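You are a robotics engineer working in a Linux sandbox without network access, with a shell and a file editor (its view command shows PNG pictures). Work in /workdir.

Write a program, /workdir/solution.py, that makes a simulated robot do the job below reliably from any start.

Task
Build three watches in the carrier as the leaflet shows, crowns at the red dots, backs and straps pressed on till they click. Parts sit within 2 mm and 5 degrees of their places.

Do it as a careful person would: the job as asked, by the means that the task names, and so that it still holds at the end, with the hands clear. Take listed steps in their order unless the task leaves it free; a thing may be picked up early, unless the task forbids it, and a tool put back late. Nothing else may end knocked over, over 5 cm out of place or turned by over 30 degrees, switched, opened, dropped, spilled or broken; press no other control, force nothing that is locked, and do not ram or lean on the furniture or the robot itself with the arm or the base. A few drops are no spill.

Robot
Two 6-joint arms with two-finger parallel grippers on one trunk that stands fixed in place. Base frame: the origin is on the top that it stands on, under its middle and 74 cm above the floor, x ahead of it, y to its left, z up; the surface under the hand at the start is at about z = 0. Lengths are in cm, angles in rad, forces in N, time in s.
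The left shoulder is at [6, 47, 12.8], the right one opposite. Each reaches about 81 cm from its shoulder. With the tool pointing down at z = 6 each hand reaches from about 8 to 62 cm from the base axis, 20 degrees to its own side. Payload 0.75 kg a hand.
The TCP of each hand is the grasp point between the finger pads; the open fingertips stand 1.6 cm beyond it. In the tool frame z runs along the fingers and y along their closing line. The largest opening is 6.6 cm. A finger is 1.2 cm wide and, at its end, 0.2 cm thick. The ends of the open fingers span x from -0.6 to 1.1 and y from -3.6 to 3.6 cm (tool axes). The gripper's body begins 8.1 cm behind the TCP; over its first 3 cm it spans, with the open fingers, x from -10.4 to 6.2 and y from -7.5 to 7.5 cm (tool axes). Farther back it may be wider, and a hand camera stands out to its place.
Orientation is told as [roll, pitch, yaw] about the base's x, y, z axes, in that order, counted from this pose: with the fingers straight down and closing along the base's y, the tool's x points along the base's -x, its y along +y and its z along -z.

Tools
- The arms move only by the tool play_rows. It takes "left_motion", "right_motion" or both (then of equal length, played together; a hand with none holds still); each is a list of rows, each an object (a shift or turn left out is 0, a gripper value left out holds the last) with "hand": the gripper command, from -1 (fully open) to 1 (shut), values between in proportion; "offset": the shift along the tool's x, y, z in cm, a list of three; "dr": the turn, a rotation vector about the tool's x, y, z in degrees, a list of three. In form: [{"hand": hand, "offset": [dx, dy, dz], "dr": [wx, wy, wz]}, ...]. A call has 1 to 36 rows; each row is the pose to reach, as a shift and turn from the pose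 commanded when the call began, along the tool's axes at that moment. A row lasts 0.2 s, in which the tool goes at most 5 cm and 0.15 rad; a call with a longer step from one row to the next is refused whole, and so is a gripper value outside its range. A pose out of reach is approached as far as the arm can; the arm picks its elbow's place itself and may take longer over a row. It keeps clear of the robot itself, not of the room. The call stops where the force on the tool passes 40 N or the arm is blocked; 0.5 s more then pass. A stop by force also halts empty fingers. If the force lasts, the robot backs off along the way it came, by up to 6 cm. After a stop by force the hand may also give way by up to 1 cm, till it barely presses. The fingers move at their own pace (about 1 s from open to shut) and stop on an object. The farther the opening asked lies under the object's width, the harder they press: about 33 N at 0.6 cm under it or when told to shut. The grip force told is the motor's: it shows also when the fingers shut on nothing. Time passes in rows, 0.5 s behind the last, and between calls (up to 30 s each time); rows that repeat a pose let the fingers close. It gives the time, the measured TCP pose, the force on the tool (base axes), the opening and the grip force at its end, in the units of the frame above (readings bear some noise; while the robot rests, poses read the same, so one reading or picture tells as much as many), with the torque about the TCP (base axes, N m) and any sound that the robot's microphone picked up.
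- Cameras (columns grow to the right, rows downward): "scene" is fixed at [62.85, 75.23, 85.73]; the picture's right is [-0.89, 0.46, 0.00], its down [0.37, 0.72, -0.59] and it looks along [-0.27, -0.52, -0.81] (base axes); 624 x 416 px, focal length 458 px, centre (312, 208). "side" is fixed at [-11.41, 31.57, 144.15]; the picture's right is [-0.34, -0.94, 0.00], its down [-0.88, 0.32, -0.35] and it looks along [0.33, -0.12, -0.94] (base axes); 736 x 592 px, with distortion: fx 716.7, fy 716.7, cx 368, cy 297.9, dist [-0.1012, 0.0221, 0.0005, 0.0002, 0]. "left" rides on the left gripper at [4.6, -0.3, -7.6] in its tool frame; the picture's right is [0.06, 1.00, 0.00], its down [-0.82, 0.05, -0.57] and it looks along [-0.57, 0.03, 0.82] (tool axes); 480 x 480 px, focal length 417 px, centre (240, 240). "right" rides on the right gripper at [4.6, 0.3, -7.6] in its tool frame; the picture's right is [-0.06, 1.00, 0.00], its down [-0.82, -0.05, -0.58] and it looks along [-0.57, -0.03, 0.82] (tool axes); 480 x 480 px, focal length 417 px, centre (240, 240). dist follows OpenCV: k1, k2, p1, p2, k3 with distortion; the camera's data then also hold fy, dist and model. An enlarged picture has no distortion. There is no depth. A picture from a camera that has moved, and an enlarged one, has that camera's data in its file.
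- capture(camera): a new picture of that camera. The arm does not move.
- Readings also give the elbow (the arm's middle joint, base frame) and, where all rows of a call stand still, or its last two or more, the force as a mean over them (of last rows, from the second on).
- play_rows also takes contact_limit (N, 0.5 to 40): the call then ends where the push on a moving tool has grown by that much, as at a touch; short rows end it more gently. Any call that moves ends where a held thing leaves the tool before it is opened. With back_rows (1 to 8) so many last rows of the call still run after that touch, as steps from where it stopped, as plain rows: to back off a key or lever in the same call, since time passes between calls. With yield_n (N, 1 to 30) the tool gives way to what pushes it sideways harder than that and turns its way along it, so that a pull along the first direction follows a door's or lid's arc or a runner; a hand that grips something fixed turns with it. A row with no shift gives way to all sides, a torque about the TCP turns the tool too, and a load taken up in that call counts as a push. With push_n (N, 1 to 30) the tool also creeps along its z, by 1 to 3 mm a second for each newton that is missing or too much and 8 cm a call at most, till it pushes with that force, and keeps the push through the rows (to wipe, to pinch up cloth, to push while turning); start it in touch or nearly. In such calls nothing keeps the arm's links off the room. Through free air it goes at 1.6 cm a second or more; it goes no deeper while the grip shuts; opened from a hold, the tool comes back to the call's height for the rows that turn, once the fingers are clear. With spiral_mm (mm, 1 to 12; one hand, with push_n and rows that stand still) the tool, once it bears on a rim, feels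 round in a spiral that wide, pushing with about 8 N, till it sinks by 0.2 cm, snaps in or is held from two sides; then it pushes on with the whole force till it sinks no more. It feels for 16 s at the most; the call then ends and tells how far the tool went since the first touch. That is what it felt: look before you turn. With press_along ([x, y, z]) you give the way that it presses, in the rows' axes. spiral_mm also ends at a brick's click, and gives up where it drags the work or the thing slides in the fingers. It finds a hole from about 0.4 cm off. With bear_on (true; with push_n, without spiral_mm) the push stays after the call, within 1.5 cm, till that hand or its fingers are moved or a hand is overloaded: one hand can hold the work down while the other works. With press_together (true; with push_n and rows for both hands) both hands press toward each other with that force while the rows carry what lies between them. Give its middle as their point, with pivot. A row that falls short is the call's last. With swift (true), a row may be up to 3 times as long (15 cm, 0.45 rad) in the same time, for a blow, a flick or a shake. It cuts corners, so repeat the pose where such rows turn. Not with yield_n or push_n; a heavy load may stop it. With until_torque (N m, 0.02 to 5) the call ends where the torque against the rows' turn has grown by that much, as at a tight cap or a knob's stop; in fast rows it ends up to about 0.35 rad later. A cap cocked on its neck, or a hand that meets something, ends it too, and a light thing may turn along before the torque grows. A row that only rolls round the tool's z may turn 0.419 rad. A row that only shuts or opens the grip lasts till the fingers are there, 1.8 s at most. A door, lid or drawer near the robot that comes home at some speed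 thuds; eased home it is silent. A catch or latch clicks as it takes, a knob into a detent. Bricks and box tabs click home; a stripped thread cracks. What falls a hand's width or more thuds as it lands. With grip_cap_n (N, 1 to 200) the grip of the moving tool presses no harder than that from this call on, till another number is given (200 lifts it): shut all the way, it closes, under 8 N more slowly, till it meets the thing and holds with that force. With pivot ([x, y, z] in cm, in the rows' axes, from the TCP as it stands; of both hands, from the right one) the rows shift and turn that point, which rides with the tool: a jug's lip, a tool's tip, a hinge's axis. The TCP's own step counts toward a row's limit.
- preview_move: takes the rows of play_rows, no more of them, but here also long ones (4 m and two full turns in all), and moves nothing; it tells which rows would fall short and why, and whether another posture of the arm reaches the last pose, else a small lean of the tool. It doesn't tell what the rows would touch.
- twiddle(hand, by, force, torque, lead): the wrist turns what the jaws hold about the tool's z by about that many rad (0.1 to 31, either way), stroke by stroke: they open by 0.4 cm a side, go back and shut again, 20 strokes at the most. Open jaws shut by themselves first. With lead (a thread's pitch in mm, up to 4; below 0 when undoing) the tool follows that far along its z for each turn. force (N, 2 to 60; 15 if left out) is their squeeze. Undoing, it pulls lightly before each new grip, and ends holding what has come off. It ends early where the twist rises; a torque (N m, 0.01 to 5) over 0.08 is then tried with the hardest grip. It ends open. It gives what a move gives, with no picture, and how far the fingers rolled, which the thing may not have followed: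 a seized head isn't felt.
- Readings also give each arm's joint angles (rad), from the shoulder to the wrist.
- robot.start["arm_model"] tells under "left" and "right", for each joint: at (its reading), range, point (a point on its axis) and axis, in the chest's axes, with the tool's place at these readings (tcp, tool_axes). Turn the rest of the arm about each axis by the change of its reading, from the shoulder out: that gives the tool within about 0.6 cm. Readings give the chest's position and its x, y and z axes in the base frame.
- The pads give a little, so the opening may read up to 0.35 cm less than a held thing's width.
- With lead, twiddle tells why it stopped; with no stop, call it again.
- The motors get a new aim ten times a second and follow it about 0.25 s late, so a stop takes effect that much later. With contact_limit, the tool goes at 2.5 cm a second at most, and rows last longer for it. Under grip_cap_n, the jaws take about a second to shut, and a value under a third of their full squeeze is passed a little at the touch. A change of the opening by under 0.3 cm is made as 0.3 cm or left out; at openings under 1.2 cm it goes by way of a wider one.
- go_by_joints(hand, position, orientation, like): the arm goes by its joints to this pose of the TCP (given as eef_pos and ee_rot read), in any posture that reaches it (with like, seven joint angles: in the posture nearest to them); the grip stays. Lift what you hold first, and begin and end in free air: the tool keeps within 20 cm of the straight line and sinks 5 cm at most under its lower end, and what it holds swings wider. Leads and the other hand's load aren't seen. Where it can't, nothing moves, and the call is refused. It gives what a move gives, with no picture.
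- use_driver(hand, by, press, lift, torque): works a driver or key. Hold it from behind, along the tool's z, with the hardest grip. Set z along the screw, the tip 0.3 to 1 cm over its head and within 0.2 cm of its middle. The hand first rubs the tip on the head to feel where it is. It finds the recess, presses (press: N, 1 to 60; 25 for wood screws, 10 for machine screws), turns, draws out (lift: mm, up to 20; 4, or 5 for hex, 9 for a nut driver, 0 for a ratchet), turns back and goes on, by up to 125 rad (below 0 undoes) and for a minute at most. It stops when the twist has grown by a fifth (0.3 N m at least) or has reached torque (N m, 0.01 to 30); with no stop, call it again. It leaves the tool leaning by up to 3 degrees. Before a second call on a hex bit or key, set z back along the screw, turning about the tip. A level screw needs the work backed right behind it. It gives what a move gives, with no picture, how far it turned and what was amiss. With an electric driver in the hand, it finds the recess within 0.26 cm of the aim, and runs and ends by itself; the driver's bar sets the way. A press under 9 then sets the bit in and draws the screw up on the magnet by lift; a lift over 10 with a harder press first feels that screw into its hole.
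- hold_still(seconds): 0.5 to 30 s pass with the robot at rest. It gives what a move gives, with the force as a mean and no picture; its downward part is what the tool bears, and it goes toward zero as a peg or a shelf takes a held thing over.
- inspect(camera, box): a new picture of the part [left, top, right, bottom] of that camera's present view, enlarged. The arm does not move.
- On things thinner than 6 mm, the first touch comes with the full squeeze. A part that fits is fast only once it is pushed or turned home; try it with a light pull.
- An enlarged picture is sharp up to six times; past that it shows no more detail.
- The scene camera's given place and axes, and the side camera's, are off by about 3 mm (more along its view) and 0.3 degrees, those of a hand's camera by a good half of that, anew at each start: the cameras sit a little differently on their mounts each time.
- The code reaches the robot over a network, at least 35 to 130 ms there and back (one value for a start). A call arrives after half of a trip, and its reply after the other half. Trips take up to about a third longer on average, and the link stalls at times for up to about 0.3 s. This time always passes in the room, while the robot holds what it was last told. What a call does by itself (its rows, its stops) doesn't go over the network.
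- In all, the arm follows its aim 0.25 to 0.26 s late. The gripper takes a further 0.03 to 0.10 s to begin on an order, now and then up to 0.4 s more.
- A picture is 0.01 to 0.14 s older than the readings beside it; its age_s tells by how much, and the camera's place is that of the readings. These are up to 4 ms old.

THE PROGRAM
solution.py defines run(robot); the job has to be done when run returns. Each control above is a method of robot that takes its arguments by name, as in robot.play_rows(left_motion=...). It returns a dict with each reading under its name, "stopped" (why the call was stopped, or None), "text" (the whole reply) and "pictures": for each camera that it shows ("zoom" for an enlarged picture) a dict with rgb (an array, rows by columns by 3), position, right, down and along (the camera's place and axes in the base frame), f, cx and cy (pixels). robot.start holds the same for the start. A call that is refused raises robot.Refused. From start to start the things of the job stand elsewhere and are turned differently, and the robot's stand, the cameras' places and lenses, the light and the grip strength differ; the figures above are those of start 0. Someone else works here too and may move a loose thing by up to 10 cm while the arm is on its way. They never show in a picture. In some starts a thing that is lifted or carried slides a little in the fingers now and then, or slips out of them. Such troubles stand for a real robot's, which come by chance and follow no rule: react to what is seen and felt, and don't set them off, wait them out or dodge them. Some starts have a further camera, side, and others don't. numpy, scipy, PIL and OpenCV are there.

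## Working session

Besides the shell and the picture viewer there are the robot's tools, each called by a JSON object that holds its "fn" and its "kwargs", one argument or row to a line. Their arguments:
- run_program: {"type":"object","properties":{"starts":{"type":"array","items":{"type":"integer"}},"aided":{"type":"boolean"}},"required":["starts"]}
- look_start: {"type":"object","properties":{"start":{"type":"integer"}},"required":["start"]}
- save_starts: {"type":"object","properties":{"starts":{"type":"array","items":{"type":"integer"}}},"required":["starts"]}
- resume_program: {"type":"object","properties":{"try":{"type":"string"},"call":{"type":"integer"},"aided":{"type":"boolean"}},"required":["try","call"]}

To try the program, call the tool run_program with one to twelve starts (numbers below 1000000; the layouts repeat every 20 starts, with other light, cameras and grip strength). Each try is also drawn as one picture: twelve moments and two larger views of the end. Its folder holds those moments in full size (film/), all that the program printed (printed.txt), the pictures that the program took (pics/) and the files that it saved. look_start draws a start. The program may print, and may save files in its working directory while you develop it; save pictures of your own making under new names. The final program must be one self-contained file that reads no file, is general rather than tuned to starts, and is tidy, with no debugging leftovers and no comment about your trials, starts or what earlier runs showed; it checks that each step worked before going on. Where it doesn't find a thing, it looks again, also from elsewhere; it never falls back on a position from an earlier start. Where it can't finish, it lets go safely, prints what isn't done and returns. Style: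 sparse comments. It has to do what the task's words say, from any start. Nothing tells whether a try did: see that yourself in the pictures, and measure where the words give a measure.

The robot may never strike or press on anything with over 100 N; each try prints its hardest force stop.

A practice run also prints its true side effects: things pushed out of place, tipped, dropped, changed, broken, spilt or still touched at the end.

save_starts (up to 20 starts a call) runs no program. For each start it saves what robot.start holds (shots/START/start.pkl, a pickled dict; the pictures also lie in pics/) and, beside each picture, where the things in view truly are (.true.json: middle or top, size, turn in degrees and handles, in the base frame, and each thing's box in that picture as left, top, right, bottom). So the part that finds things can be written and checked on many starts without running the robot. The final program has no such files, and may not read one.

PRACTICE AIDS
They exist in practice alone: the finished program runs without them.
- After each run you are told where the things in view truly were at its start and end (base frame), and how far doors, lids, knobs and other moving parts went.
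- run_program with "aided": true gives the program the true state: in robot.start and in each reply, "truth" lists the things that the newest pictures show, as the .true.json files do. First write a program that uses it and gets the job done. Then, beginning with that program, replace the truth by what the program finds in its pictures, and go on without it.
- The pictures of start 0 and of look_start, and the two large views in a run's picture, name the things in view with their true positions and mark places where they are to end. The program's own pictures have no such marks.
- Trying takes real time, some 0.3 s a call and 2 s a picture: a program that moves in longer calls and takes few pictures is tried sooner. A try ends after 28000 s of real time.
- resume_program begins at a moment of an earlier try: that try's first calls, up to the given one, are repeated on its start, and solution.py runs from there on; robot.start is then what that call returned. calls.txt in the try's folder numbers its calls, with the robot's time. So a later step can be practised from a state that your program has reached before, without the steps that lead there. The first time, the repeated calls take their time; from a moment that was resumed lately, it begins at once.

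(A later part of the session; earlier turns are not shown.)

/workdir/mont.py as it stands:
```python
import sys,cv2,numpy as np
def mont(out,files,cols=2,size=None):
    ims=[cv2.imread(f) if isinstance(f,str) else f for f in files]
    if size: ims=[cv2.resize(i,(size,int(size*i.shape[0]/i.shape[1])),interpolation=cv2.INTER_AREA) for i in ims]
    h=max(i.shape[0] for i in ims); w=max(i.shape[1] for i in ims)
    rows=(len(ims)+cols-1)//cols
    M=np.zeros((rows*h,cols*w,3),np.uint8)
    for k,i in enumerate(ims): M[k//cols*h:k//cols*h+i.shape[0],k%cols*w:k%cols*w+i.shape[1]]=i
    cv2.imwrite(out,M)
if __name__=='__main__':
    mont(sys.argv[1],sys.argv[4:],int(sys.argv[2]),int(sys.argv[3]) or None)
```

```bash
cd /workdir && sed -n 520,1012p src/g_job.py; cat final.py
```

```text
            if sum(norm(middle - xy) < 1.2 for xy in self.vain) < 2:
                plan = self.plan(part, lambda arm: guess)
                T, pic = self.examine(plan[0], part, guess, heading_of(guess @ plan[2])) if plan else (None, None)
                if T is not None:
                    return T, pic
                self.vain.append(middle)
        return None, None

    def find(self, part):
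        """The pose of a part, checked from close by; None if it lies on the carrier, where its place is noted."""
        self.vain = []
        T, pic = self.retrieve(part, self.search(part, part.trail))
        if T is None and part.taken:
            self.losses.append((part.name, part.tint, part.trail[0]))
        for guess in self.laid_out(part) if T is None and not part.taken else ():
            part.lay(False)
            part.trail, T = [], self.confirm(part, guess)
            if T is None:
                part.lose(apply(guess, part.middle))
                T, pic = self.retrieve(part, self.search(part, part.trail))
            if T is not None:
                break
        if T is None:
            places = [xy for *sort, xy in self.losses if sort == [part.name, part.tint]]
            T, pic = self.retrieve(part, chain(self.search(part, places), self.sweep(part)))
        if T is None:
            part.missed = True
            raise Trouble('the %s was not found' % part.label)
        self.gone.append((part.name, T[:2, 3], len(self.shots)))
        if part.form == 'back' and abs(wrap(yaw_of(T) - yaw_of(self.carrier))) > np.pi / 2:
            T = T @ flat(yaw=np.pi)
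        if pic is None:
            return T
        arm, carrier = pic.arm, pic.arm.carrier()
        part.trail = [apply(T, part.middle)[:2]]
        if part.name in STRAPS:
            T = self.check_side(arm, part, T)
        x, y, _ = apply(inv(carrier) @ T, part.middle)
        if not pic.known or abs(x) > 12.5 or abs(y - 1.2) > 13.6:
            return T
        part.at = inv(carrier) @ T
        if part.fault()[0] < 0.4 and not part.under:
            grip = self.plan(part, lambda arm: self.on_carrier(arm, part.at))
            arm, grip = (grip[0], grip[2]) if grip else (arm, part.holds[0].hand)
            self.go(arm, lifted(self.on_carrier(arm, part.at) @ grip, 2.0), OPEN)
            self.inspect(arm, part, rough=True)
        return None

    # ------------------------------------------------------------ planning

    def on_carrier(self, arm, at):
        return arm.carrier(self.carrier @ at) @ at

    def spare_places(self, part):
        taken = [apply(p.at, p.middle) for p in self.parts if p.at is not None and not p.done and p is not part]
        spots = [part.on_plate(x, y) for x in (-4, 4) for y in SPARE[part.name]]
        return [T for T in spots if all(norm(apply(T, part.middle) - at) > 7 for at in taken)] or spots

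    def room(self, part, hold, at):
        """How much wider than a part at that place the fingers can come down beside it; 0 if something is in their way."""
        things = [(self.shape, np.eye(4))] + self.lying(part)
        most = min(0.9 if part.under else part.kind.room, (1.0, 0.5, 0.32)[len(part.tried) % 3])
        bottom = apply(at, part.shape.corners())[:, 2].min()
        for room in (most, 0.5, 0.32):
            points = apply(lifted(at @ hold.hand, 0.06), fingertips((hold.width + 0.1, hold.width + room + 0.1)))
            points[:, 2] = np.maximum(points[:, 2], bottom + 0.15)
            if room <= most and not any(shape.holds(apply(inv(T), points)).any() for shape, T in things):
                return room
        return 0

    def best_grip(self, arm, holds, poses):
        best = np.inf, None, None
        for hold, price in holds:
            for lean in hold.leans:
                grip, cost = leaning(hold.hand, lean), price + (lean / 19) ** 2
                for T in poses:
                    if cost < best[0]:
                        cost += self.strain(arm, T @ grip)
                if cost < best[0]:
                    best = cost, hold, grip
        return best

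    def brink(self, arm):
        """The cost and the hand pose, over the carrier's far edge, with which an arm can turn a part over."""
        hands = [leaning(upright(x, FAR_EDGE + 1, PLATE + 2, np.pi / 2), 40) for x in (-4, 4)]
        return min(((self.strain(arm, self.on_carrier(arm, hand)), hand) for hand in hands), key=lambda pair: pair[0])

    def last_move(self, arm, part, holds, T):
        """The cost, hold and grip with which an arm takes a part from T to its seat, or turns it over."""
        poses = [T] if part.under else [T, self.on_carrier(arm, part.seat)]
        cost, hold, grip = self.best_grip(arm, [pair for pair in holds if pair[0].final], poses)
        return cost + (self.brink(arm)[0] if part.under else 0), hold, grip

    def plan(self, part, where, aside=False):
        """The arm, hold and grip for a part that lies at where(arm), and the spare place, if it needs to go there first."""
        arm = self.arms[part.kind.side]
        T = where(arm)
        at = inv(arm.carrier(T)) @ T if part.at is None else part.at
        holds = [(hold, hold.cost + 2.5 * part.tried.count(hold.place) + 8 * (self.room(part, hold, at) == 0)
                  + 8 * abs((T @ hold.hand)[2, 1])) for hold in part.holds]
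        holds.sort(key=lambda pair: pair[1])
        options = [(np.inf,) * 5]
        # A part that lies aslant is gripped roughly, so it is first laid flat.
        if tilt_of(T) < 0.15 and not aside:
            options += [(*self.last_move(arm, part, holds, where(arm)), arm, None) for arm in self.arms.values()]
        if min(option[0] for option in options) > 1.2:
            usual = [(hold, hold.cost) for hold in part.holds]
            holds = [pair for pair in holds if not (part.under and pair[0].final)]
            for spot in self.spare_places(part):
                more = min(self.last_move(arm, part, usual, self.on_carrier(arm, spot))[0] for arm in self.arms.values())
                more += 4 if part.at is not None and part.lies_level() else 1.2
                for arm in self.arms.values() if more < min(option[0] for option in options) else ():
                    cost, hold, grip = self.best_grip(arm, holds, [where(arm), self.on_carrier(arm, spot)])
                    options.append((cost + more, hold, grip, arm, spot))
        cost, hold, grip, arm, spot = min(options, key=lambda option: option[0])
        return (arm, hold, grip, spot) if cost < 40 else None

    # ------------------------------------------------------------ handling

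    def servo(self, arm, observe, goal, across, low, high, tries=4, learn=True, spare=0.0):
        """Move until a look shows the hand at goal(): within across sideways (at the last try spare more), and between
        low and high over it."""
        sink = 0
        for left in range(tries)[::-1]:
            arm.settle(lifted(goal(), -sink), across * 0.7, min(-low, high) * 0.7, 3 if learn else 1, learn)
            observe()
            point = arm.grasp if arm.held else np.eye(4)
            miss = apart(goal() @ point, arm.hand @ point)
            if (norm(miss[:2]) < across + spare * (left == 0) and low < miss[2] < high and abs(miss[5]) < 0.025
                    and norm(miss[3:5]) < 0.05):
                return True
            if not learn and miss[2] > high:
                sink = min(0.25, sink + 0.7 * miss[2])
        return False

    def pick(self, arm, part, hold, grip, T):
        """Take a part that lies about at T."""
        kind, where = part.kind, [T]
        room = self.room(part, hold, inv(arm.carrier(T)) @ T if part.at is None else part.at) or 0.32
        strayed = bool(part.trail) if part.at is None else not part.lies_level()

        def fail(how):
            part.lose(apply(where[0], part.middle))
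            raise Trouble(how % part.label)

        def observe(rough=False):
            if part.at is not None:
                pic = self.sight(arm, rough, False)
                doubt = [0.2, 0.2, 0.03, 0.01, 0.01, 0.05] if strayed else LYING
                if not self.measure(arm, pic, part, doubt, 15 if rough else 8):
                    fail('the %s is not where it was put')
                where[0] = arm.carrier() @ part.at
                return
            pic = arm.look()
            tilt = 0.04 if rough else 0.015
            f = max((self.locate(arm, pic, part, inv(pic.eye) @ where[0], [1, 1, 1, tilt, tilt, 0.1], pic.blocked, ground,
                                 35 if rough else 10) for ground in (('mat', 'tray') if strayed else (kind.ground,))),
                    key=lambda f: f.share)
            if f.share < 0.5:
                fail('the %s is not where it was seen')
            where[0] = pic.eye @ f.M if strayed else arm.learn(pic, f.M)

        def goal(height):
            return where[0] @ lifted(grip, height)

        part.trail = [apply(T, part.middle)[:2]]
        clear = bounds(part.form)[1, 2] - grip[2, 3] + 0.35 + 0.5 * abs(hold.hand[2, 0])
        sink = min(0.4, 0.12 * (1 + len(part.tried))) if strayed else 0.08 * (part.form == 'board')
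        part.tried.append(hold.place)
        self.go(arm, goal(3.0), min(OPEN, hold.width + 2.5))
        observe(True)
        arm.fingers(hold.width + room)
        close = min(0.15, room / 4)
        if not self.servo(arm, observe, lambda: goal(clear), close, -0.25, 0.4, spare=0.05):
            raise Trouble('the hand did not come to rest over the %s' % part.label)
        if part.form == 'board' and hold.final:
            # The ledge that the fingertips land on is narrow, so they first centre the board by its frame.
            self.servo(arm, observe, lambda: goal(0.16), close + 0.12, -0.3, 0.1, 2, False)
            arm.fingers(hold.width + room - 0.32)
        self.servo(arm, observe, lambda: goal(-sink), close + 0.12, -0.15, 0.1 + 0.08 * (sink > 0), 3, False)
        grasp = inv(arm.hand) @ where[0]
        if inv(grasp)[2, 3] - grip[2, 3] > 0.25:
            fail('the fingers did not get down round the %s')
        arm.fingers(0, grip_cap_n=kind.squeeze)
        if abs(arm.opening - hold.width + 0.05) > 0.25:
            arm.fingers(max(hold.width, arm.opening) + room)
            fail('the fingers missed the %s')
        square = np.zeros(6)
        square[1] = -(grasp @ grip)[1, 3]
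        square[[3, 5]] = -turn_of(grasp @ grip)[[0, 2]]
        arm.held, arm.grasp, arm.width = part, step_pose(square) @ grasp, arm.opening
        part.at, part.tried, part.touches, part.proud, part.clicked = None, [], 0, np.inf, False
        part.taken += 1
        arm.step(lifted(arm.hand, 1.5), False)

    def turn_over(self, arm):
        """Draw the hanging end of the held part over the carrier's far edge, which swings it right side up."""
        part, hand = arm.held, self.brink(arm)[1]

        def goal(carrier, y, z):
            corners = apply(hand @ arm.grasp, part.shape.corners())
            return carrier @ pose((0, FAR_EDGE + y - corners[:, 1].min(), PLATE + z - corners[:, 2].min())) @ hand

        known = arm.levels, arm.carriers
        self.go(arm, goal(arm.carrier(self.carrier @ hand), -9, 3.0))
        self.sight(arm, True)
        carrier, (arm.levels, arm.carriers) = arm.carrier(), known
        self.go(arm, goal(carrier, 1.2, 1.0))
        arm.settle(goal(carrier, 1.2, -0.7), 0.3, 0.1)
        x, _, z = (inv(carrier) @ arm.hand)[:3, 3]
        length = z - PLATE + 1
        for y, z in ((0.6 * length, z), (length + 1.2, PLATE + 1.0)):
            arm.step(carrier @ pose((x, FAR_EDGE - y, z), hand[:3, :3]), False)
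        arm.fingers(arm.opening + 1)
        arm.held = None
        part.lay(False)
        part.lose(apply(carrier, (x, FAR_EDGE - 1.2 - np.ptp(bounds(part.form)[:, 1]) / 2, 0)))
        arm.step(arm.hand @ pose((0, 0, -2.5)), False)

    def put(self, arm, spot):
        """Set the held part into its seat, or onto a spare place of the carrier."""
        part, kind = arm.held, arm.held.kind
        first, width = arm.grasp, arm.opening

        def goal(height):
            # A strap comes down well off the case, which would tip if the strap touched its rim.
            out = np.sign(part.middle[1]) * np.interp(height, [0.2, 0.8], [0.02, 0.19]) * (part.name in STRAPS)
            at = part.seat @ pose((0, out, 0)) if spot is None else spot
            return self.on_carrier(arm, lifted(at, height) @ inv(arm.grasp))

        def observe(rough=False):
            self.sight(arm, rough, rough or spot is None)
            slid = step_of(arm.grasp @ inv(first))
            if spot is None and (abs(slid[0]) > 0.6 or abs(slid[4]) > 0.2):
                raise Trouble('the %s has slid in the fingers' % part.label)

        self.go(arm, goal(2.0))
        observe(True)
        for attempt in range(4):
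            if spot is None:
                entry, (low, high), across, play = kind.entry, kind.release, 0.08, kind.play
                if part.name == 'cell':
                    # The fingertips come to rest on the board's frame.
                    low, high = np.add(kind.release, max(0.1, 0.33 - inv(arm.grasp)[2, 3]))
            else:
                entry, (low, high), across, play = 0.8, (-0.2, 0.3), 0.25, 0.35
            aim = (low + high) / 2
            self.servo(arm, observe, lambda: goal(entry + 0.25), across, -0.2, 0.25)
            high += 0.05 * attempt - aim
            if self.servo(arm, observe, lambda: goal(aim), play, low - aim, high, 3, False, 0.04 * attempt) or self.sounds['snap']:
                break
        else:
            raise Trouble('the %s did not go down into its place' % part.label)
        at = inv(arm.carrier()) @ arm.hand @ arm.grasp
        inside = spot is None and part.name in ('board', 'cell')
        arm.fingers(width + (0.32 if inside else 0.8))
        if inside and part.name == 'board':
            # The open fingers would lift the case; they close again over the board, which has dropped into it.
            arm.fingers(width - 0.4)
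            if arm.opening > width - 0.15:
                arm.fingers(0)
                raise Trouble('the %s did not drop into the case' % part.label)
        elif inside and arm.squeeze > 3:
            arm.fingers(arm.opening + 0.3)
        at[2, 3] = (part.seat if spot is None else spot)[2, 3] + 0.12 * (spot is None and part.name in PRESSED)
        part.at, arm.held = at, None
        arm.step(lifted(arm.hand, 1.5), False)
        self.inspect(arm, part, 4.0 if part.name == 'holed' else 1.0)

    def inspect(self, arm, part, back=1.0, rough=False):
        """Look at a part that was let go, from that far back; if it does not show, from elsewhere."""
        here, at = arm.hand, part.at
        for shift, rise in ((-back, 2.0), (1.5 if back > 0 else -2.5, 4.5)):
            hand = flat(*here[:2, 3], here[2, 3] + rise, heading_of(here)) @ pose((shift, 0, 0))
            hand[:3, :3] = here[:3, :3]
            self.go(arm, hand if arm.joints_for(hand) is not None else here, OPEN, 0)
            pic = self.sight(arm, rough)
            if part.base:
                self.shift_watch(arm, pic, part.watch[0])
            if ((not rough and self.measure(arm, pic, part, [0.2, 0.2, 0.2, 0.05, 0.05, 0.05]))
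                    or self.measure(arm, pic, part, [0.5, 0.5, 0.4, 0.2, 0.2, 0.2], 40)):
                break
        else:
            part.lose(apply(self.on_carrier(arm, at), part.middle))
            raise Trouble('the %s is not where it was let go' % part.label)
        self.level_off(arm, pic, part)

    def handiest(self, hands):
        """The arm and the pose, out of hand poses on the carrier with their costs, that are the least trouble."""
        options = [(cost + self.strain(arm, self.on_carrier(arm, hand)) + arm.parked
                    + 0.2 * abs(wrap(heading_of(self.carrier @ hand) - heading_of(arm.hand))), arm, hand)
                   for arm in self.arms.values() for hand, cost in hands]
        return min(options, key=lambda option: option[0])[1:]

    def look_along(self, part):
        """Look at a strap and its watch from the side, where a gap between them shows."""
        arm, hand = self.handiest([
            (leaning(flat(part.lane, 5 * np.sign(part.middle[1]), 0, yaw) @ upright(-back, 0, 7 - back / 4), lean), back / 3)
            for yaw in (0, np.pi) for back, lean in ((0, 0), (2, 0), (3.5, 12), (6, 12), (7, 24))])
        self.go(arm, self.on_carrier(arm, hand), OPEN)
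        pic = self.sight(arm, True)
        self.shift_watch(arm, pic, part.watch[0])
        at = part.at = part.seat
        if part.clicked and not self.popped:
            return
        doubt = [0.3, 0.3, 0.08, 0.03, 0.02, 0.05]
        shown = self.measure(arm, pic, part, doubt, 0, 0.8) or self.measure(arm, pic, part, doubt, 15)
        if part.clicked and not (shown and part.fault()[0] < 0.35):
            part.done = part.clicked = False
            self.popped -= 1
        if not shown:
            part.lose(apply(self.on_carrier(arm, at), part.middle))

    def touch(self, part, spot, opening, point, forces, **manner):
        """Bring the fingertips down to spot on the carrier and press at a point of it; gives the arm."""
        turns = (0, np.pi) if opening else np.pi / 2 * np.array([1, -1, 2, 0])
        arm, hand = self.handiest([(spot @ leaning(upright(0, 0, 0, yaw), lean) @ pose((-0.45 * np.sign(lean), 0, 0)),
                                    (lean / 9) ** 2) for yaw in turns for lean in (0, 6, -6, 12, -12)])

        def goal(height):
            return lifted(self.on_carrier(arm, hand), height)

        self.go(arm, goal(2.5), opening, 4.5)
        self.sight(arm, True)
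        if not self.servo(arm, lambda: self.sight(arm), lambda: goal(0.6), 0.1, -0.2, 0.25, spare=0.1):
            raise Trouble('the hand did not come to rest over the %s' % part.label)
        part.touches += 1
        arm.step(goal(0.1), False)
        arm.press(apply(inv(hand) @ spot, point), forces, **manner)
        self.free(arm)
        if part.name == 'cell':
            self.sight(arm)
            part.proud = (inv(arm.carrier() @ part.seat) @ arm.hand @ inv(hand) @ spot)[2, 3] - part.kind.top[2]
        arm.step(goal(1.5), False)
        part.at = flat(*part.at[:2, 3], part.seat[2, 3], yaw_of(part.at))
        return arm

    def nudge(self, part):
        """Rub a part, with all that lies in it, down off the rim of its seat."""
        forces = (4, 9 + 4 * part.touches) if part.name == 'cell' else (4,)
        top = part if part.base else [p for p in part.watch[:4] if p is part or p.at is not None and p.caught()][-1]
        spot = flat(*apply(top.at, top.kind.top), yaw_of(top.seat))
        drag = self.carrier[:3, :3] @ (part.seat - part.at)[:3, 3] * [1, 1, 0] * (part.fault()[0] > 0.2)
        self.inspect(self.touch(part, spot, 0, (0, 0, 0), forces, sway=3.0, drag=drag), part)

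    def press(self, part):
        """Press a back home with the shut fingers, or a strap with one finger while the other holds the watch down."""
        forces = (4, 8, 12, 16, 20, 23, 26, 29, 32, 35)
        if part.name == 'back':
            self.inspect(self.touch(part, part.seat @ pose(part.kind.top), 0, (0, 0, 0), forces), part)
        else:
            end, roll = np.sign(part.middle[1]), 0.064 + 0.015 * min(part.touches, 2)
            spot = part.seat @ pose((0, -1.9 * end, 0.6 + 2.3 * roll), turn([-roll * end, 0, 0]))
            self.touch(part, spot, 4.57, (0, 1.73 * end, 0), forces, pinch=True)
            self.tally(part)
            self.look_along(part)

    def tally(self, part):
        """Book what was heard: the first click is that of the part, and any further one makes up for a pop."""
        clicks, pops = self.sounds.pop('snap', 0), self.sounds.pop('pop', 0)
        if clicks and part.name in PRESSED and not part.clicked:
            part.clicked, clicks = True, clicks - 1
        self.popped = max(0, self.popped + pops - clicks)

    def refasten(self, watch):
        """Press the straps of a watch in turn until the one that has popped off clicks again or shows."""
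        for part in 2 * watch[:3:-1]:
            if self.popped and part.clicked:
                self.attempt(self.press, part)
                self.tally(part)
        self.popped = 0

    def free(self, arm):
        """Get the hand back into free air after a stop."""
        if arm.sent is None:
            for _ in range(4):
                if arm.hand[2, 3] > 4.5:
                    break
                arm.send([np.r_[arm.hand[2, :3] * k, 0, 0, 0] for k in (0.7, 1.4, 2.1, 2.1)])
            arm.anchor()

    def recover(self, blind=False):
        """Lift the hands clear after a fault, and lay down what one still holds."""
        for arm in self.arms.values():
            part, place = arm.held, arm.hand[:2, 3]
            if part:
                for _ in range(4):
                    before = arm.opening
                    arm.fingers(0)
                    if arm.opening > before - 0.03:
                        break
                if arm.opening < 0.1:
                    arm.held, start = None, part.trail[0]
                    part.lose(place + unit(start - place) * min(4, norm(start - place)), (start + place) / 2, start)
            self.free(arm)
            if arm.hand[2, 3] < 4:
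                arm.step(lifted(arm.hand, 1.5), False)
            if arm.held:
                spot = min(self.spare_places(part), key=lambda T: self.strain(arm, self.on_carrier(arm, T) @ inv(arm.grasp))
                           + 0.01 * norm(self.on_carrier(arm, T)[:2, 3] - place))
                if not blind and abs(arm.opening - arm.width) < 0.3:
                    return self.put(arm, spot)
                goal = self.on_carrier(arm, spot) @ inv(arm.grasp)
                goal = goal if self.strain(arm, goal) < 8 else upright(*place, 3.2, heading_of(arm.hand))
                self.go(arm, lifted(goal, 1.5))
                arm.settle(lifted(goal, 0.5), 0.5, 0.25)
                arm.fingers(arm.opening + 1)
                arm.held = None
                part.lose(arm.hand[:, 3])
                arm.step(lifted(arm.hand, 1.5), False)

    def move(self, part, T, aside):
        """Take a part, from T or else from its place on the carrier, to its seat or a step toward it.
        What is laid aside will be looked at anew, and so will what was under it."""
        def where(arm):
            return self.on_carrier(arm, part.at) if T is None else T

        plan = self.plan(part, where, aside)
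        if plan is None:
            part.lose(apply(where(self.arms['left']), part.middle))
            raise Trouble('the %s is out of reach' % part.label)
        arm, hold, grip, spot = plan
        self.pick(arm, part, hold, grip, where(arm))
        if part.under and spot is None:
            return self.turn_over(arm)
        self.put(arm, spot)
        if aside:
            part.lose(apply(where(arm), part.middle))
            if part.name == 'back':
                part.watch[2].done, part.watch[2].proud = False, np.inf

    def advance(self, part):
        """Take the next step toward getting a part home."""
        T = self.find(part) if part.at is None and not part.clicked else None
        if T is None and part.home():
            part.fix()
        elif T is None and part.seated() and part.name in PRESSED and part.touches < PRESSES:
            if part.touches == 1:
                self.nudge(part.watch[0])
            self.press(part)
        elif T is None and part.caught() and part.name not in STRAPS and part.touches < PRESSES:
            self.nudge(part)
        else:
            # A case cannot be set back under a loose strap.
            for p in part.watch[4:] if part.name == 'case' else ():
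                if p.at is not None and not p.clicked and norm(apart(p.at, part.seat @ p.kind.seat)[:2]) < 2:
                    self.move(p, None, True)
            self.move(part, T, part.name in PRESSED and part.touches >= PRESSES)

    def attempt(self, step, *args):
        """Take a step, and after any trouble get the hands free; says whether the step worked."""
        actions = [lambda: step(*args), self.recover] + [lambda: self.recover(True)] * 2
        for action in actions:
            try:
                action()
                return action is actions[0]
            except (Trouble, self.Refused, ValueError) as trouble:
                print(trouble)
        return False

    def install(self, last):
        """Work on a part, and first on any part before it that has come undone."""
        parts = last.watch[:last.watch.index(last) + 1]
        for _ in range(ATTEMPTS):
            part = next((p for p in parts if not p.done), None)
            if part is None or part.missed:
                return
            self.attempt(self.advance, part)
            self.tally(part)
            self.refasten(part.watch)

    def build(self):
        for _ in range(ROUNDS):
            if not (self.parts or self.attempt(self.find_carrier)):
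                continue
            for part in self.parts:
                part.missed = False
                if not part.done and all(p.done for p in part.watch[:part.watch.index(part)]):
                    self.install(part)
            for part in self.parts[::-1]:
                if part.name in STRAPS and part.done:
                    self.attempt(self.look_along, part)
                    self.tally(part)
                    self.refasten(part.watch)
            if all(p.done for p in self.parts):
                return

    def finish(self):
        self.attempt(self.recover)
        for arm in 2 * list(self.arms.values()):
            self.attempt(self.park, arm)
        undone = [p.label for p in self.parts if not p.done] if self.parts else ['everything']
        print('not done: ' + ', '.join(undone) if undone else 'the three watches are built')


def run(robot):
    job = Job(robot)
    try:
        job.build()
    finally:
        job.finish()
```

```bash
cd /workdir && cat src/c_parts.py src/c_stray.py
```

```text
# ---------------------------------------------------------------- the things (own axes: x to the crown, z up)

TINTS = ('black', 'white', 'pink')
LANES = (-8.0, 0.0, 8.0)
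CORNERS = ((1, 1), (1, -1), (-1, 1), (-1, -1))
PLATE = -0.37
FAR_EDGE = 14.8


def nest_shape(tint, x=0.0, s=None):
    s = (s or Shape()).prism(rect(x - 2.297, x + 2.297, -3.555, 3.555), PLATE, 0, 'gold')
    s.label(rect(x - 1.39, x + 1.39, -1.196, 1.196), 0, tint).label(disc(x + 2.9, 0, 0.326), PLATE, 'dot')
    for y in (5.536, -4.925, -8.015):
        s.prism(rect(x - 0.794, x + 0.794, y - 0.3, y + 0.3), PLATE, 0.645, 'gold')
    for k in CORNERS:
        s.prism(rect(2.08, 2.305, 1.095, 1.905) * k + [x, 0], 0, 0.375, 'gold')
        s.prism(rect(1.195, 1.905, 3.28, 3.507) * k + [x, 0], 0, 0.375, 'gold')
    return s


def carrier_shape(tints):
    s = Shape().prism(rect(-12.46, 12.46, -12.46, FAR_EDGE), PLATE - 0.92, PLATE, 'plate')
    for x, tint in zip(LANES, tints):
        nest_shape(tint, x, s).prism(rect(x - 0.794, x + 0.794, 11.435, 12.035), PLATE, 0.645, 'gold')
        s.label(rect(x - 1.42, x + 1.42, 12.99, 14.64), PLATE, tint)
    return s


def case_shape(tint):
    def wall(inset, z):
        return raised(rounded(1.953 - inset, 2.302 - inset, 0.795 - inset), z)
    s = Shape().ring([wall(0, 0.24), wall(0, 0.99), wall(0.04, 1.05), wall(0.21, 1.05), wall(0.314, 0.94),
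                      wall(0.314, 0.24)], tint)
    s.prism(rounded(1.85, 2.2, 0.7), 0.25, 0.295, tint, False)
    s.label(rect(-1.293, 1.293, -1.645, 1.645), 0.295, 'screen').label(rect(-0.3, 0.897, -1.248, -0.35), 0.3, 'flex')
    for k in CORNERS:
        s.prism(rect(1.16, 1.488, 2.15, 3.158) * k, 0.13, 0.94, tint)
    for k in CORNERS[:2]:
        s.prism(rect(-1.17, 1.17, 2.2, 3.105) * k, 0.16, 0.323, tint)
    s.loft([np.c_[np.full(12, x), disc(0, 0.635, 0.3)] for x in (1.93, 2.17)], 'other', False)
    return s.prism(np.array([[-1.7, 1.215], [-0.865, 2.05], [-1.55, 1.9]]), 0.29, 0.745, 'gold')


def board_shape(_=None):
    def wall(inset, z):
        return raised(rounded(1.3 - inset, 1.5 - inset, 0.25 - inset, 2, (0, -0.35)), z)
    a, b, c, k = 1.588, 1.93, 0.298, 0.797
    outline = [[a, c - b], [a, b - c], [a - c, b], [k - a, b], [-a, b - k], [-a, c - b], [c - a, -b], [a - c, -b]]
    s = Shape().prism(np.array(outline), 0, 0.1, 'pcb')
    s.ring([wall(0, 0.1), wall(0, 0.36), wall(0.045, 0.42), wall(0.1, 0.42), wall(0.2, 0.3), wall(0.2, 0.1)], 'black')
    s.prism(rect(-1.2, 1.2, -1.75, 1.05), 0.1, 0.12, 'black', False)
    for y in -0.9 + 0.39 * np.arange(6):
        s.label(rect(1.372, 1.56, y - 0.12, y + 0.12), 0.1, 'gold')
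    plug = rect(-0.595, 1.0, 1.24, 1.795)
    return s.prism(plug, 0.1, 0.315, 'black', False).label(plug, 0.315, 'steel')


def cell_shape(_=None):
    top = rect(-1.045, 1.045, -1.251, 1.251)
    s = Shape().prism(top, 0.03, 0.35, 'mirror', False).label(top, 0.35, 'foil')
    return s.label(rect(-0.966, 0.966, 0.79, 1.184), 0.4, 'tape')


def back_shape(tint):
    s = Shape().prism(rounded(1.9, 2.25, 0.745), 0.256, 0.385, tint)
    s.loft([raised(disc(0, 0, 1.245, 24), 0.385), raised(disc(0, 0, 1.146, 24), 0.6)], 'lens')
    for k in (-0.4, 0.4):
        s.label(rect(-0.114, 0.114, -0.114, 0.114) + [k, 0], 0.6, 'green')
        s.label(rect(-0.114, 0.114, -0.114, 0.114) + [0, k], 0.6, 'diode')
    return s


def watch_shape(tint):
    return case_shape(tint).join(back_shape(tint), pose((0, 0, 0.78)))


def holed_shape(tint):
    s = Shape().prism(rect(-1.083, 1.083, 0.025, 0.74), 0.07, 0.598, tint)
    s.prism(np.vstack([rounded(1.091, 11.87, 0.9)[:10], [[-1.091, 0.65], [1.091, 0.65]]]), 0.285, 0.6, tint)
    return with_holes(s, tint, 0.6)


def with_holes(s, tint, z):
    for k in range(8):
        s.label(rect(-0.2, 0.2, -0.1, 0.1) + [0, 5.575 + 0.7 * k], z, 'tray' if tint == 'black' else 'black')
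    return s


def buckle_shape(tint):
    s = Shape().prism(rect(-1.083, 1.083, -0.74, -0.025), 0.07, 0.598, tint)
    s.prism(rect(-1.091, 1.091, -7.83, -0.65), 0.31, 0.6, tint).prism(rect(-1.27, 1.27, -7.11, -6.46), 0.18, 0.8, tint)
    for x in (-1.25, 0, 1.25):
        s.prism(rect(x - 0.12, x + 0.12, -9.0, -7.5), 0.35, 0.6, 'other', False)
    return s.prism(rect(-1.25, 1.25, -9.15, -8.9), 0.35, 0.6, 'other', False)


def finger_shape(opening, length=5.636):
    """Both fingers, from the point midway between their ends, in the tool's axes."""
    s = Shape()
    tip = rect(-0.505, 0.505, 0.002, 0.153)
    root = tip + (rect(-2.39, 1.685, 0.506, 2.484) - tip) * length / 5.636
    for k in CORNERS[:2]:
        s.loft([raised((tip + [0, opening / 2]) * k, 0), raised((root + [0, opening / 2]) * k, -length)], 'finger')
    return s


def underside_shape(kind, tint):
    upper = shape_of(kind, tint)
    top = upper.corners()[:, 2].max()
    s = Shape().join(upper, pose((0, 0, top), DOWN))
    if kind in ('case', 'watch'):
        s.loft([raised(rounded(1.953, 2.302, 0.795), top - 0.24), raised(rounded(1.75, 2.1, 0.6), top)], tint, False)
        s.label(rounded(1.66, 2.0, 0.5), top, 'glass')
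    elif kind == 'cell':
        s.label(rect(-1.045, 1.045, -1.251, 1.251), 0.375, 'white')
    elif kind == 'back':
        s.prism(rounded(1.6, 1.95, 0.48), 0.34, 0.6, tint)
    elif kind == 'holed':
        with_holes(s, tint, 0.318)
    return s


@lru_cache(None)
def shape_of(kind, tint=None):
    if kind.endswith(' under'):
        return underside_shape(kind.split()[0], tint)
    return {'carrier': carrier_shape, 'nest': nest_shape, 'case': case_shape, 'board': board_shape, 'cell': cell_shape,
            'back': back_shape, 'watch': watch_shape, 'buckle': buckle_shape, 'holed': holed_shape}[kind](tint)


# ---------------------------------------------------------------- finding a dropped thing

FINE = 6.0
BEARINGS = 16
# The ranges of log(red / green), log(blue / green) and log(brightness / that of the ground) on each material.
GREY, ANY = ((-0.1, 0.1), (-0.13, 0.16)), (-9, 9)
LOOKS = {'mat': ((-9, -0.25), (0.1, 9), ANY), 'plate': (*GREY, (-0.3, 0.2)), 'tray': (*GREY, (-0.3, 0.2)),
         'black': (*GREY, (-9, -0.3)), 'lens': (*GREY, (-9, -0.3)), 'white': (*GREY, (0.15, 9)),
         'pink': ((0.22, 0.9), (0, 0.3), ANY), 'pcb': ((0.18, 9), (-0.3, 0.3), (-9, 0.45)), 'dot': ((0.8, 9), ANY, ANY),
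         'gold': ((0.08, 0.3), (-0.7, -0.22), ANY), 'tape': ((0.05, 0.45), (-9, -0.75), ANY),
         'flex': ((0.15, 9), (-9, -0.5), ANY), 'green': ((-9, -0.3), (-9, -0.1), ANY)}
RANGES = np.array([LOOKS.get(name, (*GREY, ANY)) for name in MATERIALS], np.float32)


class Evidence:
    """How strongly the colours at a grid of pixels speak for a material, and against what is known to be there."""

    def __init__(self, pic, uv):
        def trace(scene, at):
            return [a.reshape(at.shape[:2]) for a in cast(pic, scene, at.reshape(-1, 2), 'mat')[1::2]]

        coarse = np.stack(np.meshgrid(*(np.arange(2.0, n, 4) for n in pic.size)), -1)
        light = pic.sample(coarse, 1.2).mean(-1)
        ground = cv2.medianBlur(np.where(trace(pic.blocked, coarse)[1] < 0, light, np.median(light)).astype(np.uint8), 39)
        ground = cv2.remap(ground, (uv / 4).astype(np.float32), None, cv2.INTER_LINEAR, borderMode=cv2.BORDER_REPLICATE)
        r, g, b = np.moveaxis(pic.sample(uv) + 6, -1, 0)
        self.colour = np.log(np.stack([r / g, b / g, (r + g + b) / 3 / (ground + 6.0)], -1))
        self.known, owner = trace(pic.known + pic.blocked, uv)
        self.seen = pic.inside(uv) & (self.known != FINGER)
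        self.explained = np.maximum(self.suits(self.known), self.suits(TRAY) * (owner < 0))

    def suits(self, material):
        off = np.maximum(RANGES[material, :, 0] - self.colour, 0) + np.maximum(self.colour - RANGES[material, :, 1], 0)
        return np.exp(-0.5 * ((off / [0.06, 0.06, 0.12]) ** 2).sum(-1))

    def of(self, material):
        return self.seen * (self.suits(material) * (1.6 - 0.8 * self.explained) - 0.6)


def shares(material):
    """A weight for each sample of a thing's materials, by which the small ones count too."""
    weight = np.bincount(material)[material] ** -0.5
    return weight / weight.sum()


@lru_cache(None)
def top_view(kind, tint):
    """A thing as seen from above, round its middle: its marks, with the way across them and their sort of edge,
    and samples of its faces, with their materials."""
    pic = Picture({'rgb': np.zeros((400, 400, 3)), 'f': 1e3, 'cx': 200, 'cy': 200, 'position': (0, 0, 50),
                   'right': (1, 0, 0), 'down': (0, -1, 0), 'along': (0, 0, -1)})
    middle = bounds(kind).mean(0)
    scene = [(shape_of(kind, tint), inv(pic.told) @ pose(-middle))]
    marks = Marks(pic, scene, 'plate')
    pick = np.arange(0, len(marks.X), len(marks.X) // 130 + 1)
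    sign = np.where(marks.change[:, :1] < 0, -1, 1)
    sorts, sort = np.unique(np.round(2 * marks.change * sign)[pick] + 0.0, axis=0, return_inverse=True)
    uv = np.random.default_rng(0).permutation(np.mgrid[60:340:2, 60:340:2].reshape(2, -1).T.astype(float))
    depth, material, _, owner = cast(pic, scene, uv, 'mat')
    groups = [np.flatnonzero((material == k) & (owner == 0)) for k in range(OTHER)]
    scale = 70 / sum(len(group) ** 0.5 for group in groups)
    faces = np.concatenate([group[:int(np.ceil(scale * len(group) ** 0.5))] for group in groups])
    return ((marks.X - middle)[pick], raised(marks.across * [1, -1] * sign, 0)[pick], sort.ravel(), unit(sorts),
            apply(pic.told, pic.rays(uv[faces]) * depth[faces, None]), material[faces])


@lru_cache(None)
def attitudes(kind):
    """The turns in which a thing may come to lie."""
    size = np.ptp(bounds(kind), axis=0)
    steepest = np.minimum(0.65, 2.6 / size[1::-1])
    tilts = [(0, 0, 0)] + [(*(share * steepest * [np.cos(a), np.sin(a)]), 0)
                           for share, count in ((0.55, 6), (1, 8)) for a in np.arange(count) * 2 * np.pi / count]
    count = 4 * int(3 + 2 * size.max())
    return np.array([turn([0, 0, yaw]) @ turn(tilt) for yaw in np.arange(count) * 2 * np.pi / count for tilt in tilts])


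def edge_maps(pic, uv, evidence, sorts):
    """For each sort of edge and each bearing, how clearly the pixels uv show such an edge nearby that is new."""
    old = cv2.morphologyEx(evidence.known.astype(np.uint8), cv2.MORPH_GRADIENT, disc_kernel(1)) > 0
    weight = cv2.erode(evidence.seen.astype(np.uint8), np.ones((5, 5))) * np.where(old, 50, 100)
    slopes = np.stack(np.gradient(pic.sample(uv, 1.2), axis=(0, 1)), 2)
    maps = []
    for change in sorts:
        slope = slopes @ change
        steep = norm(slope, axis=-1)
        clear = weight * np.tanh(steep / 14) * (steep / (norm(slopes, axis=(2, 3)) + 1))
        maps.append([cv2.dilate((clear * np.maximum(unit(slope) @ [np.cos(a), np.sin(a)], 0) ** 6).astype(np.int16),
                                disc_kernel(1)) for a in np.arange(BEARINGS) * 2 * np.pi / BEARINGS])
    return maps


def likely_poses(pic, kind, tint, xy, reach, most=6):
    """The poses of a thing's middle, within reach of xy, at which its edges and colours match the picture best."""
    X, across, sort, sorts, faces, material = top_view(kind, tint)
    rim, span = int(1.6 * FINE * norm(X, axis=1).max()) + 2, int(2 * reach * FINE)
    middle = np.array([*xy, 1.4])
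    corner = pose(middle - np.array([1, 1, 0]) * (rim + span / 2) / FINE)
    k = np.arange(span + 2 * rim) / FINE
    uv = pic.project(apply(inv(pic.eye) @ corner, np.stack(np.meshgrid(k, k, [0.0], indexing='ij'), -1)[:, :, 0]))
    evidence = Evidence(pic, uv)
    edges = edge_maps(pic, uv, evidence, sorts)
    colours = {m: (100 * len(X) / len(faces) * evidence.of(m)).astype(np.int16) for m in set(material)}
    for m in colours:
        if (material == m).sum() < 10:
            colours[m] = cv2.dilate(colours[m], disc_kernel(1))
    ray = middle - pic.eye[:3, 3]
    onto = np.c_[np.eye(2), -ray[:2] / ray[2]]
    best, which = np.zeros((span, span), np.int16), np.zeros((span, span), int)
    for index, R in enumerate(attitudes(kind)):
        at = np.clip(np.round(np.vstack([X, faces]) @ (onto @ R).T * FINE).astype(int) + rim, 0, 2 * rim)
        way = across[:, :2] @ inv((onto @ R)[:, :2])
        bearing = np.round(np.arctan2(way[:, 1], way[:, 0]) / (2 * np.pi) * BEARINGS).astype(int)
        maps = [edges[s][b] for s, b in zip(sort, bearing)] + [colours[m] for m in material]
        score = np.full_like(best, -40 * len(X) * (1 - R[2, 2]))
        for (i, j), values in zip(at.tolist(), maps):
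            score += values[i:i + span, j:j + span]
        np.copyto(which, index, where=score > best)
        np.maximum(best, score, out=best)
    peaks = np.argwhere((best == cv2.dilate(best, disc_kernel(3))) & (best > max(35 * len(X), 0.6 * best.max())))
    for i, j in sorted(peaks, key=lambda at: -best[at[0], at[1]])[:most]:
        yield corner @ pose(((i + rim) / FINE, (j + rim) / FINE, 0), attitudes(kind)[which[i, j]])


def colour_match(pic, scene):
    """The mean evidence for scene[0] in the picture, and the part of it in view."""
    shape, M = scene[0]
    box = np.clip(pic.project(apply(M, shape.corners())), -pic.size, 2 * pic.size)
    pitch = max(1.0, np.sqrt(np.prod(np.ptp(box, axis=0)) / 5000))
    uv = np.stack(np.meshgrid(*(np.arange(a, b + pitch, pitch) for a, b in zip(box.min(0), box.max(0)))), -1)
    material, owner = (a.reshape(uv.shape[:2]) for a in cast(pic, scene[:1], uv.reshape(-1, 2), 'mat')[1::2])
    evidence = Evidence(pic, uv)
    own = (owner == 0) & (material != OTHER)
    seen = own & evidence.seen & (cast(pic, scene, uv.reshape(-1, 2), 'mat')[3] == 0).reshape(own.shape)
    return (shares(material[seen]) @ evidence.of(material)[seen], seen.sum() / own.sum()) if seen.any() else (0, 0)


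def strays(pic, kind, tint, xy, reach):
    """Where the picture may show a dropped thing, lying anyhow within reach of xy: (merit, pose), the best first."""
    shape, middle = shape_of(kind, tint), pose(bounds(kind).mean(0))
    found = []
    for at in likely_poses(pic, kind, tint, xy, reach):
        f = fit(pic, shape, inv(pic.eye) @ at @ inv(middle), [1, 1, 1, 0.2, 0.2, 0.2], pic.blocked, 'plate',
                0.3 * pic.f / norm((at - pic.eye)[:3, 3]), 5.5)
        match, shown = colour_match(pic, [(shape, f.M)])
        T = pic.eye @ f.M
        if shown > 0.6 and abs((T @ middle)[2, 3] - 1.5) < 3.5 and T[2, 2] > 0.5 and f.share > 0.35:
            found.append((f.share + match, T))
    return sorted(found, key=lambda pair: -pair[0])


def fit_pair(pics, kind, tint, T):
    """Fit a thing that lies about at T in two pictures at once: its merit, and its pose as the second picture has it."""
    shape, middle = shape_of(kind, tint), bounds(kind).mean(0)
    a, b = (apply(pic.eye @ fit(pic, shape, inv(pic.eye) @ T, [0.3, 0.3, 0.3, 0.02, 0.02, 0.05], pic.blocked, 'plate',
                                25, 5.5).M, middle) for pic in pics)
    T = first = pose(b - apply(T, middle)) @ T
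    # Unless both pictures show the carrier, the way from one camera to the other is only roughly known.
    gap, slack = a - b, 0.06 if all(pic.known for pic in pics) else 0.4
    prior = np.diag(1 / np.array([1, 1, 1, 0.2, 0.2, 0.2, slack, slack, slack]) ** 2)

    def seen():
        return inv(pics[0].eye) @ pose(gap) @ T, inv(pics[1].eye) @ T

    for reach in (8, 5.5, 4, 3, 2.5):
        scenes = [[(shape, M)] + pic.known * (reach < 5) + pic.blocked for pic, M in zip(pics, seen())]
        marks = [Marks(pic, scene, 'plate') for pic, scene in zip(pics, scenes)]
        if min(len(m.X) for m in marks) < 8:
            return 0.0, T
        for m, pic, M in zip(marks, pics, seen()):
            m.seek(pic, M, reach)
        for _ in range(3):
            H, g = prior.copy(), -prior @ np.r_[step_of(inv(first) @ T), gap]
            for m, pic, M, k in zip(marks, pics, seen(), (1, 0)):
                J = np.c_[np.eye(6), k * np.eye(6, 3) @ T[:3, :3].T]
                own, pull = m.pull(pic, M, reach)
                H, g = H + J.T @ own @ J, g + J.T @ pull
            step = np.linalg.solve(H, g)
            T, gap = T @ step_pose(step[:6]), gap + step[6:]
    match, shown = np.mean([colour_match(pic, scene) for pic, scene in zip(pics, scenes)], 0)
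    if shown < 0.45 or T[2, 2] < 0.4 or not -1 < apply(T, middle)[2] < 4.8:
        return 0.0, T
    signs = np.mean([telltale(pic, kind, tint, M) for pic, M in zip(pics, seen())])
    share = np.mean([m.result(T).share for m in marks])
    if DEBUG: DEBUG(match, share, signs, gap)
    if kind.startswith('cell') and tilt_of(T) < 0.2:
        # So small a thing does not show so slight a tilt.
        T = flat(*apply(T, middle), yaw_of(T)) @ pose(-middle)
    return match + share + signs, T


def telltale(pic, kind, tint, M):
    """The merit that a thing at M gains or loses by the signs that tell it from its likes."""
    like = Likeness(pic, [(shape_of(kind, tint), M)] + pic.blocked)
    if like.tint(tint) != tint:
        return -0.3
    if kind in ('buckle', 'holed'):
        return 0.7 if strap_shows(pic, kind, M) else -0.3
    if kind == 'watch':
        return np.clip((crown_shows(pic, M) - crown_shows(pic, M @ flat(yaw=np.pi))) / 100, -0.5, 0.5)
    if kind in SIGNS and like.signed(kind):
        return 0.5
    return -0.5 if kind.startswith('cell') else 0.0
```

```bash
cd /workdir && ls runs | tail -5; cat ov.py; ls runs/057_start127 | head -30; sed -n 1,60p runs/057_start127/log.txt | cut -c1-170
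```

```text
054_start128
054_start129
055_start127
056_start127
057_start127
import sys,glob,cv2,pickle
from mont import mont
ims=[]; run=None
for a in sys.argv[1:]:
    if '_' in a: d=glob.glob(f'runs/{a}*')[0]; continue
    im=cv2.imread(f'{d}/o{int(a):03d}.jpg')
    if im is None:
        f=open(d+'/stream.pkl','rb')
        while 1:
            e=pickle.load(f)
            if 'png' in e and e['n']==int(a): break
        im=cv2.imdecode(e['png'],1)[::-1,::-1,::-1].copy()
    cv2.putText(im,d.split('start')[-1]+'/'+a,(5,20),0,.7,(0,255,255),2); ims.append(im)
mont('v/a.png',ims,min(len(ims),3 if len(ims) not in(4,7,8) else 4))
calls.txt
film
film.png
log.txt
o001.jpg
o002.jpg
o003.jpg
o004.jpg
o005.jpg
o006.jpg
o007.jpg
o008.jpg
o009.jpg
o010.jpg
o011.jpg
o012.jpg
o013.jpg
o014.jpg
o015.jpg
o016.jpg
o017.jpg
o018.jpg
o019.jpg
o020.jpg
o021.jpg
o022.jpg
o023.jpg
o024.jpg
o025.jpg
o026.jpg
[1010 c718]     fit p1 carrier share 0.86 n 287 err 0.56 moved [0.06 0.   0.15] [-0.4 -0.8  0.4]
[1010 c718]     fit p1 carrier share 0.88 n 282 err 0.55 moved [-0. -0.  0.] [ 0. -0.  0.]
[1010 c718]     fit p1 watch share 0.22 n 13 err 0.89 moved [ 0.01 -0.01 -0.  ] [-0. -0.  0.]
[1010 c718]     fit p1 watch share 0.21 n 11 err 0.72 moved [0.13 0.03 0.01] [-0.6 -0.1  0.6]
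[1010 c718]     fit p1 buckle share 1.00 n 182 err 0.22 moved [ 0.06 -0.   -0.09] [-0.8  0.1 -0.4]
[1010 c718]  seen p1 buckle [-3.94 -0.95 -0.87] [ 0.2  0.1 -0.4] away
[1010 c718]     fit p1 buckle share 0.99 n 182 err 0.40 moved [ 0.    0.06 -0.  ] [ 0. -0. -0.]
[1014 c720]     fit p2 carrier share 0.78 n 319 err 0.59 moved [ 0.02 -0.    0.05] [-0.3 -0.1 -0. ]
[1014 c720]   strays p2 watch known [24.8  9.6] 1.07 [ 26.85   8.75   2.32 -95.3 ] t18
[1014 c720]   strays p2 watch under known [24.8  9.6] 1.57 [ 27.08   8.93   1.72 -94.43] t24
[1019 c722]     fit p3 carrier share 0.73 n 339 err 0.55 moved [ 0.06  0.1  -0.06] [ 0.4 -0.   0.2]
[1021 c724]     fit p4 carrier share 0.66 n 284 err 0.46 moved [-0.02  0.05  0.03] [ 0.3 -0.2 -0. ]
[1021 c724]   strays p3 watch known [27.1  8.9] 0.76 [ 27.91   8.71   1.3  -90.39] t12
[1021 c724]   strays p4 watch known [27.1  8.9] 0.82 [ 27.89   8.77   1.4  -95.91] t14
[1021 c724]     fit p3 watch share 0.38 n 39 err 0.57 moved [-0.2  -0.01  0.02] [-0.  -0.2  0.6]
[1021 c724]     fit p4 watch share 0.35 n 36 err 0.66 moved [ 0.39 -0.01  0.09] [ 0.  -0.1  0.5]
[1021 c724]     fit p3 watch share 0.34 n 36 err 0.48 moved [-0.17 -0.98  0.07] [ 0.2  0.1 -0.5]
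[1021 c724]     fit p4 watch share 0.44 n 46 err 0.64 moved [ 0.    0.01 -0.02] [0.  0.1 0.1]
[1021 c724]     pair p4 watch 1.27 [ 27.2    8.84   2.39 -95.59] t8
[1021 c724]     fit p3 watch share 0.38 n 39 err 0.57 moved [0.2  0.01 0.02] [0.  0.2 0.5]
[1021 c724]     fit p4 watch share 0.35 n 35 err 0.63 moved [-0.39  0.01  0.09] [-0.   0.1  0.5]
[1021 c724]     fit p3 watch share 0.36 n 38 err 0.50 moved [0.15 0.98 0.06] [-0.1 -0.1 -0.7]
[1021 c724]     fit p4 watch share 0.39 n 39 err 0.62 moved [-0.26 -0.02 -0.05] [ 0.1 -0.1 -1.4]
[1021 c724]   strays p3 watch under known [27.1  8.9] 1.36 [27.16  9.16  1.02 84.96] t2
[1021 c724]   strays p4 watch under known [27.1  8.9] 1.42 [27.3   8.68  1.16 85.17] t22
[1021 c724]     fit p3 watch under share 0.51 n 63 err 0.38 moved [ 0. -0. -0.] [-0. -0. -0.]
[1021 c724]     fit p4 watch under share 0.44 n 54 err 0.67 moved [-0.46 -0.02 -0.05] [-0.  -0.3  0.5]
[1021 c724]     pair p4 watch under 1.34 [26.93  8.88  1.68 84.69] t7
[1021 c724]     fit p3 watch under share 0.49 n 56 err 0.74 moved [0.24 0.02 0.  ] [-0.   0.  -0.6]
[1021 c724]     fit p4 watch under share 0.56 n 62 err 0.62 moved [-0.01 -0.   -0.  ] [-0.1  0.1 -0. ]
[1021 c724]     pair p4 watch under 1.52 [27.13  8.84  1.6  86.93] t26
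[1021 c724]     fit p3 watch under share 0.34 n 39 err 0.48 moved [-0.09  0.    0.03] [-0.   0.   0.3]
[1021 c724]     fit p4 watch under share 0.47 n 51 err 0.50 moved [-0.01  0.01 -0.02] [0.2 0.  0.2]
[1021 c724]     pair p4 watch under 1.46 [ 27.1    9.04   1.73 -93.02] t26
[1021 c724]   EXAMINED p4 watch under [27.13  8.84  1.6  86.93] t26
[1021 c724] FOUND case of the white watch [  0.54   2.56  -0.35 176.74] p4
[1038 c727]     fit p5 carrier share 0.78 n 204 err 0.38 moved [-0.28 -0.47 -0.14] [-1.1  0.7 -0.7]
[1038 c727]     fit p5 carrier share 0.84 n 218 err 0.35 moved [-0.  0. -0.] [-0. -0.  0.]
[1038 c727]     fit p5 watch under share 0.42 n 49 err 0.61 moved [ 0.1  -0.02  0.  ] [ 0.   0.1 -3.1]
[1038 c727]   ! pick the case of the white watch is not where it was put
[1038 c727]    P the case of the white watch is not where it was put
[1047 c730]     fit p6 carrier share 0.75 n 303 err 0.45 moved [ 0.13  0.24 -0.  ] [ 0.7 -0.1  0.1]
[1047 c730]   strays p6 watch known [27.1  8.8] 1.02 [ 26.87   8.67   2.39 -95.85] t4
[1047 c730]   strays p6 watch under known [27.1  8.8] 1.58 [26.92  8.67  2.09 83.96] t18
[1059 c733]     fit p7 carrier share 0.75 n 279 err 0.45 moved [0.12 0.07 0.22] [-0.1 -0.2  0.2]
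[1061 c735]     fit p8 carrier share 0.77 n 271 err 0.56 moved [0.02 0.05 0.  ] [-0.  -0.1 -0.1]
[1061 c735]   strays p7 watch known [26.9  8.7] 0.86 [26.53  8.96  1.56 81.73] t7
[1061 c735]   strays p8 watch known [26.9  8.7] 
[1061 c735]     fit p7 watch share 0.49 n 55 err 0.56 moved [0.   0.   0.01] [-0.1 -0.1  0. ]
[1061 c735]     fit p8 watch share 0.38 n 40 err 0.68 moved [0.33 0.02 0.15] [0.1 0.1 1.1]
[1061 c735]     fit p7 watch share 0.49 n 54 err 0.52 moved [ 0.   -0.   -0.01] [ 0.   0.1 -0. ]
[1061 c735]     fit p8 watch share 0.40 n 41 err 0.75 moved [-0.29 -0.03  0.28] [-0.1  0.   0.9]
[1061 c735]     pair p8 watch 1.42 [ 26.52   8.96   2.46 -96.39] t8
[1061 c735]   strays p7 watch under known [26.9  8.7] 1.52 [26.44  8.77  1.46 82.66] t23
[1061 c735]   strays p8 watch under known [26.9  8.7] 1.54 [26.5   9.02  1.65 84.66] t9
[1061 c735]     fit p7 watch under share 0.63 n 85 err 0.59 moved [-0.  0. -0.] [0.1 0.  0. ]
[1061 c735]     fit p8 watch under share 0.48 n 58 err 0.71 moved [0.12 0.03 0.21] [ 0.1 -0.2  1. ]
[1061 c735]     pair p8 watch under 1.49 [26.52  8.99  1.76 84.57] t16
[1061 c735]     fit p7 watch under share 0.69 n 97 err 0.61 moved [-0.18  0.   -0.06] [ 0.1 -0.2 -2.7]
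[1061 c735]     fit p8 watch under share 0.64 n 77 err 0.63 moved [0.   0.   0.01] [-0.1 -0.   0.1]
```

```bash
cd /workdir && python ov.py 057_start127 3 4 5 7 8 9
```

```text
(no output)
```

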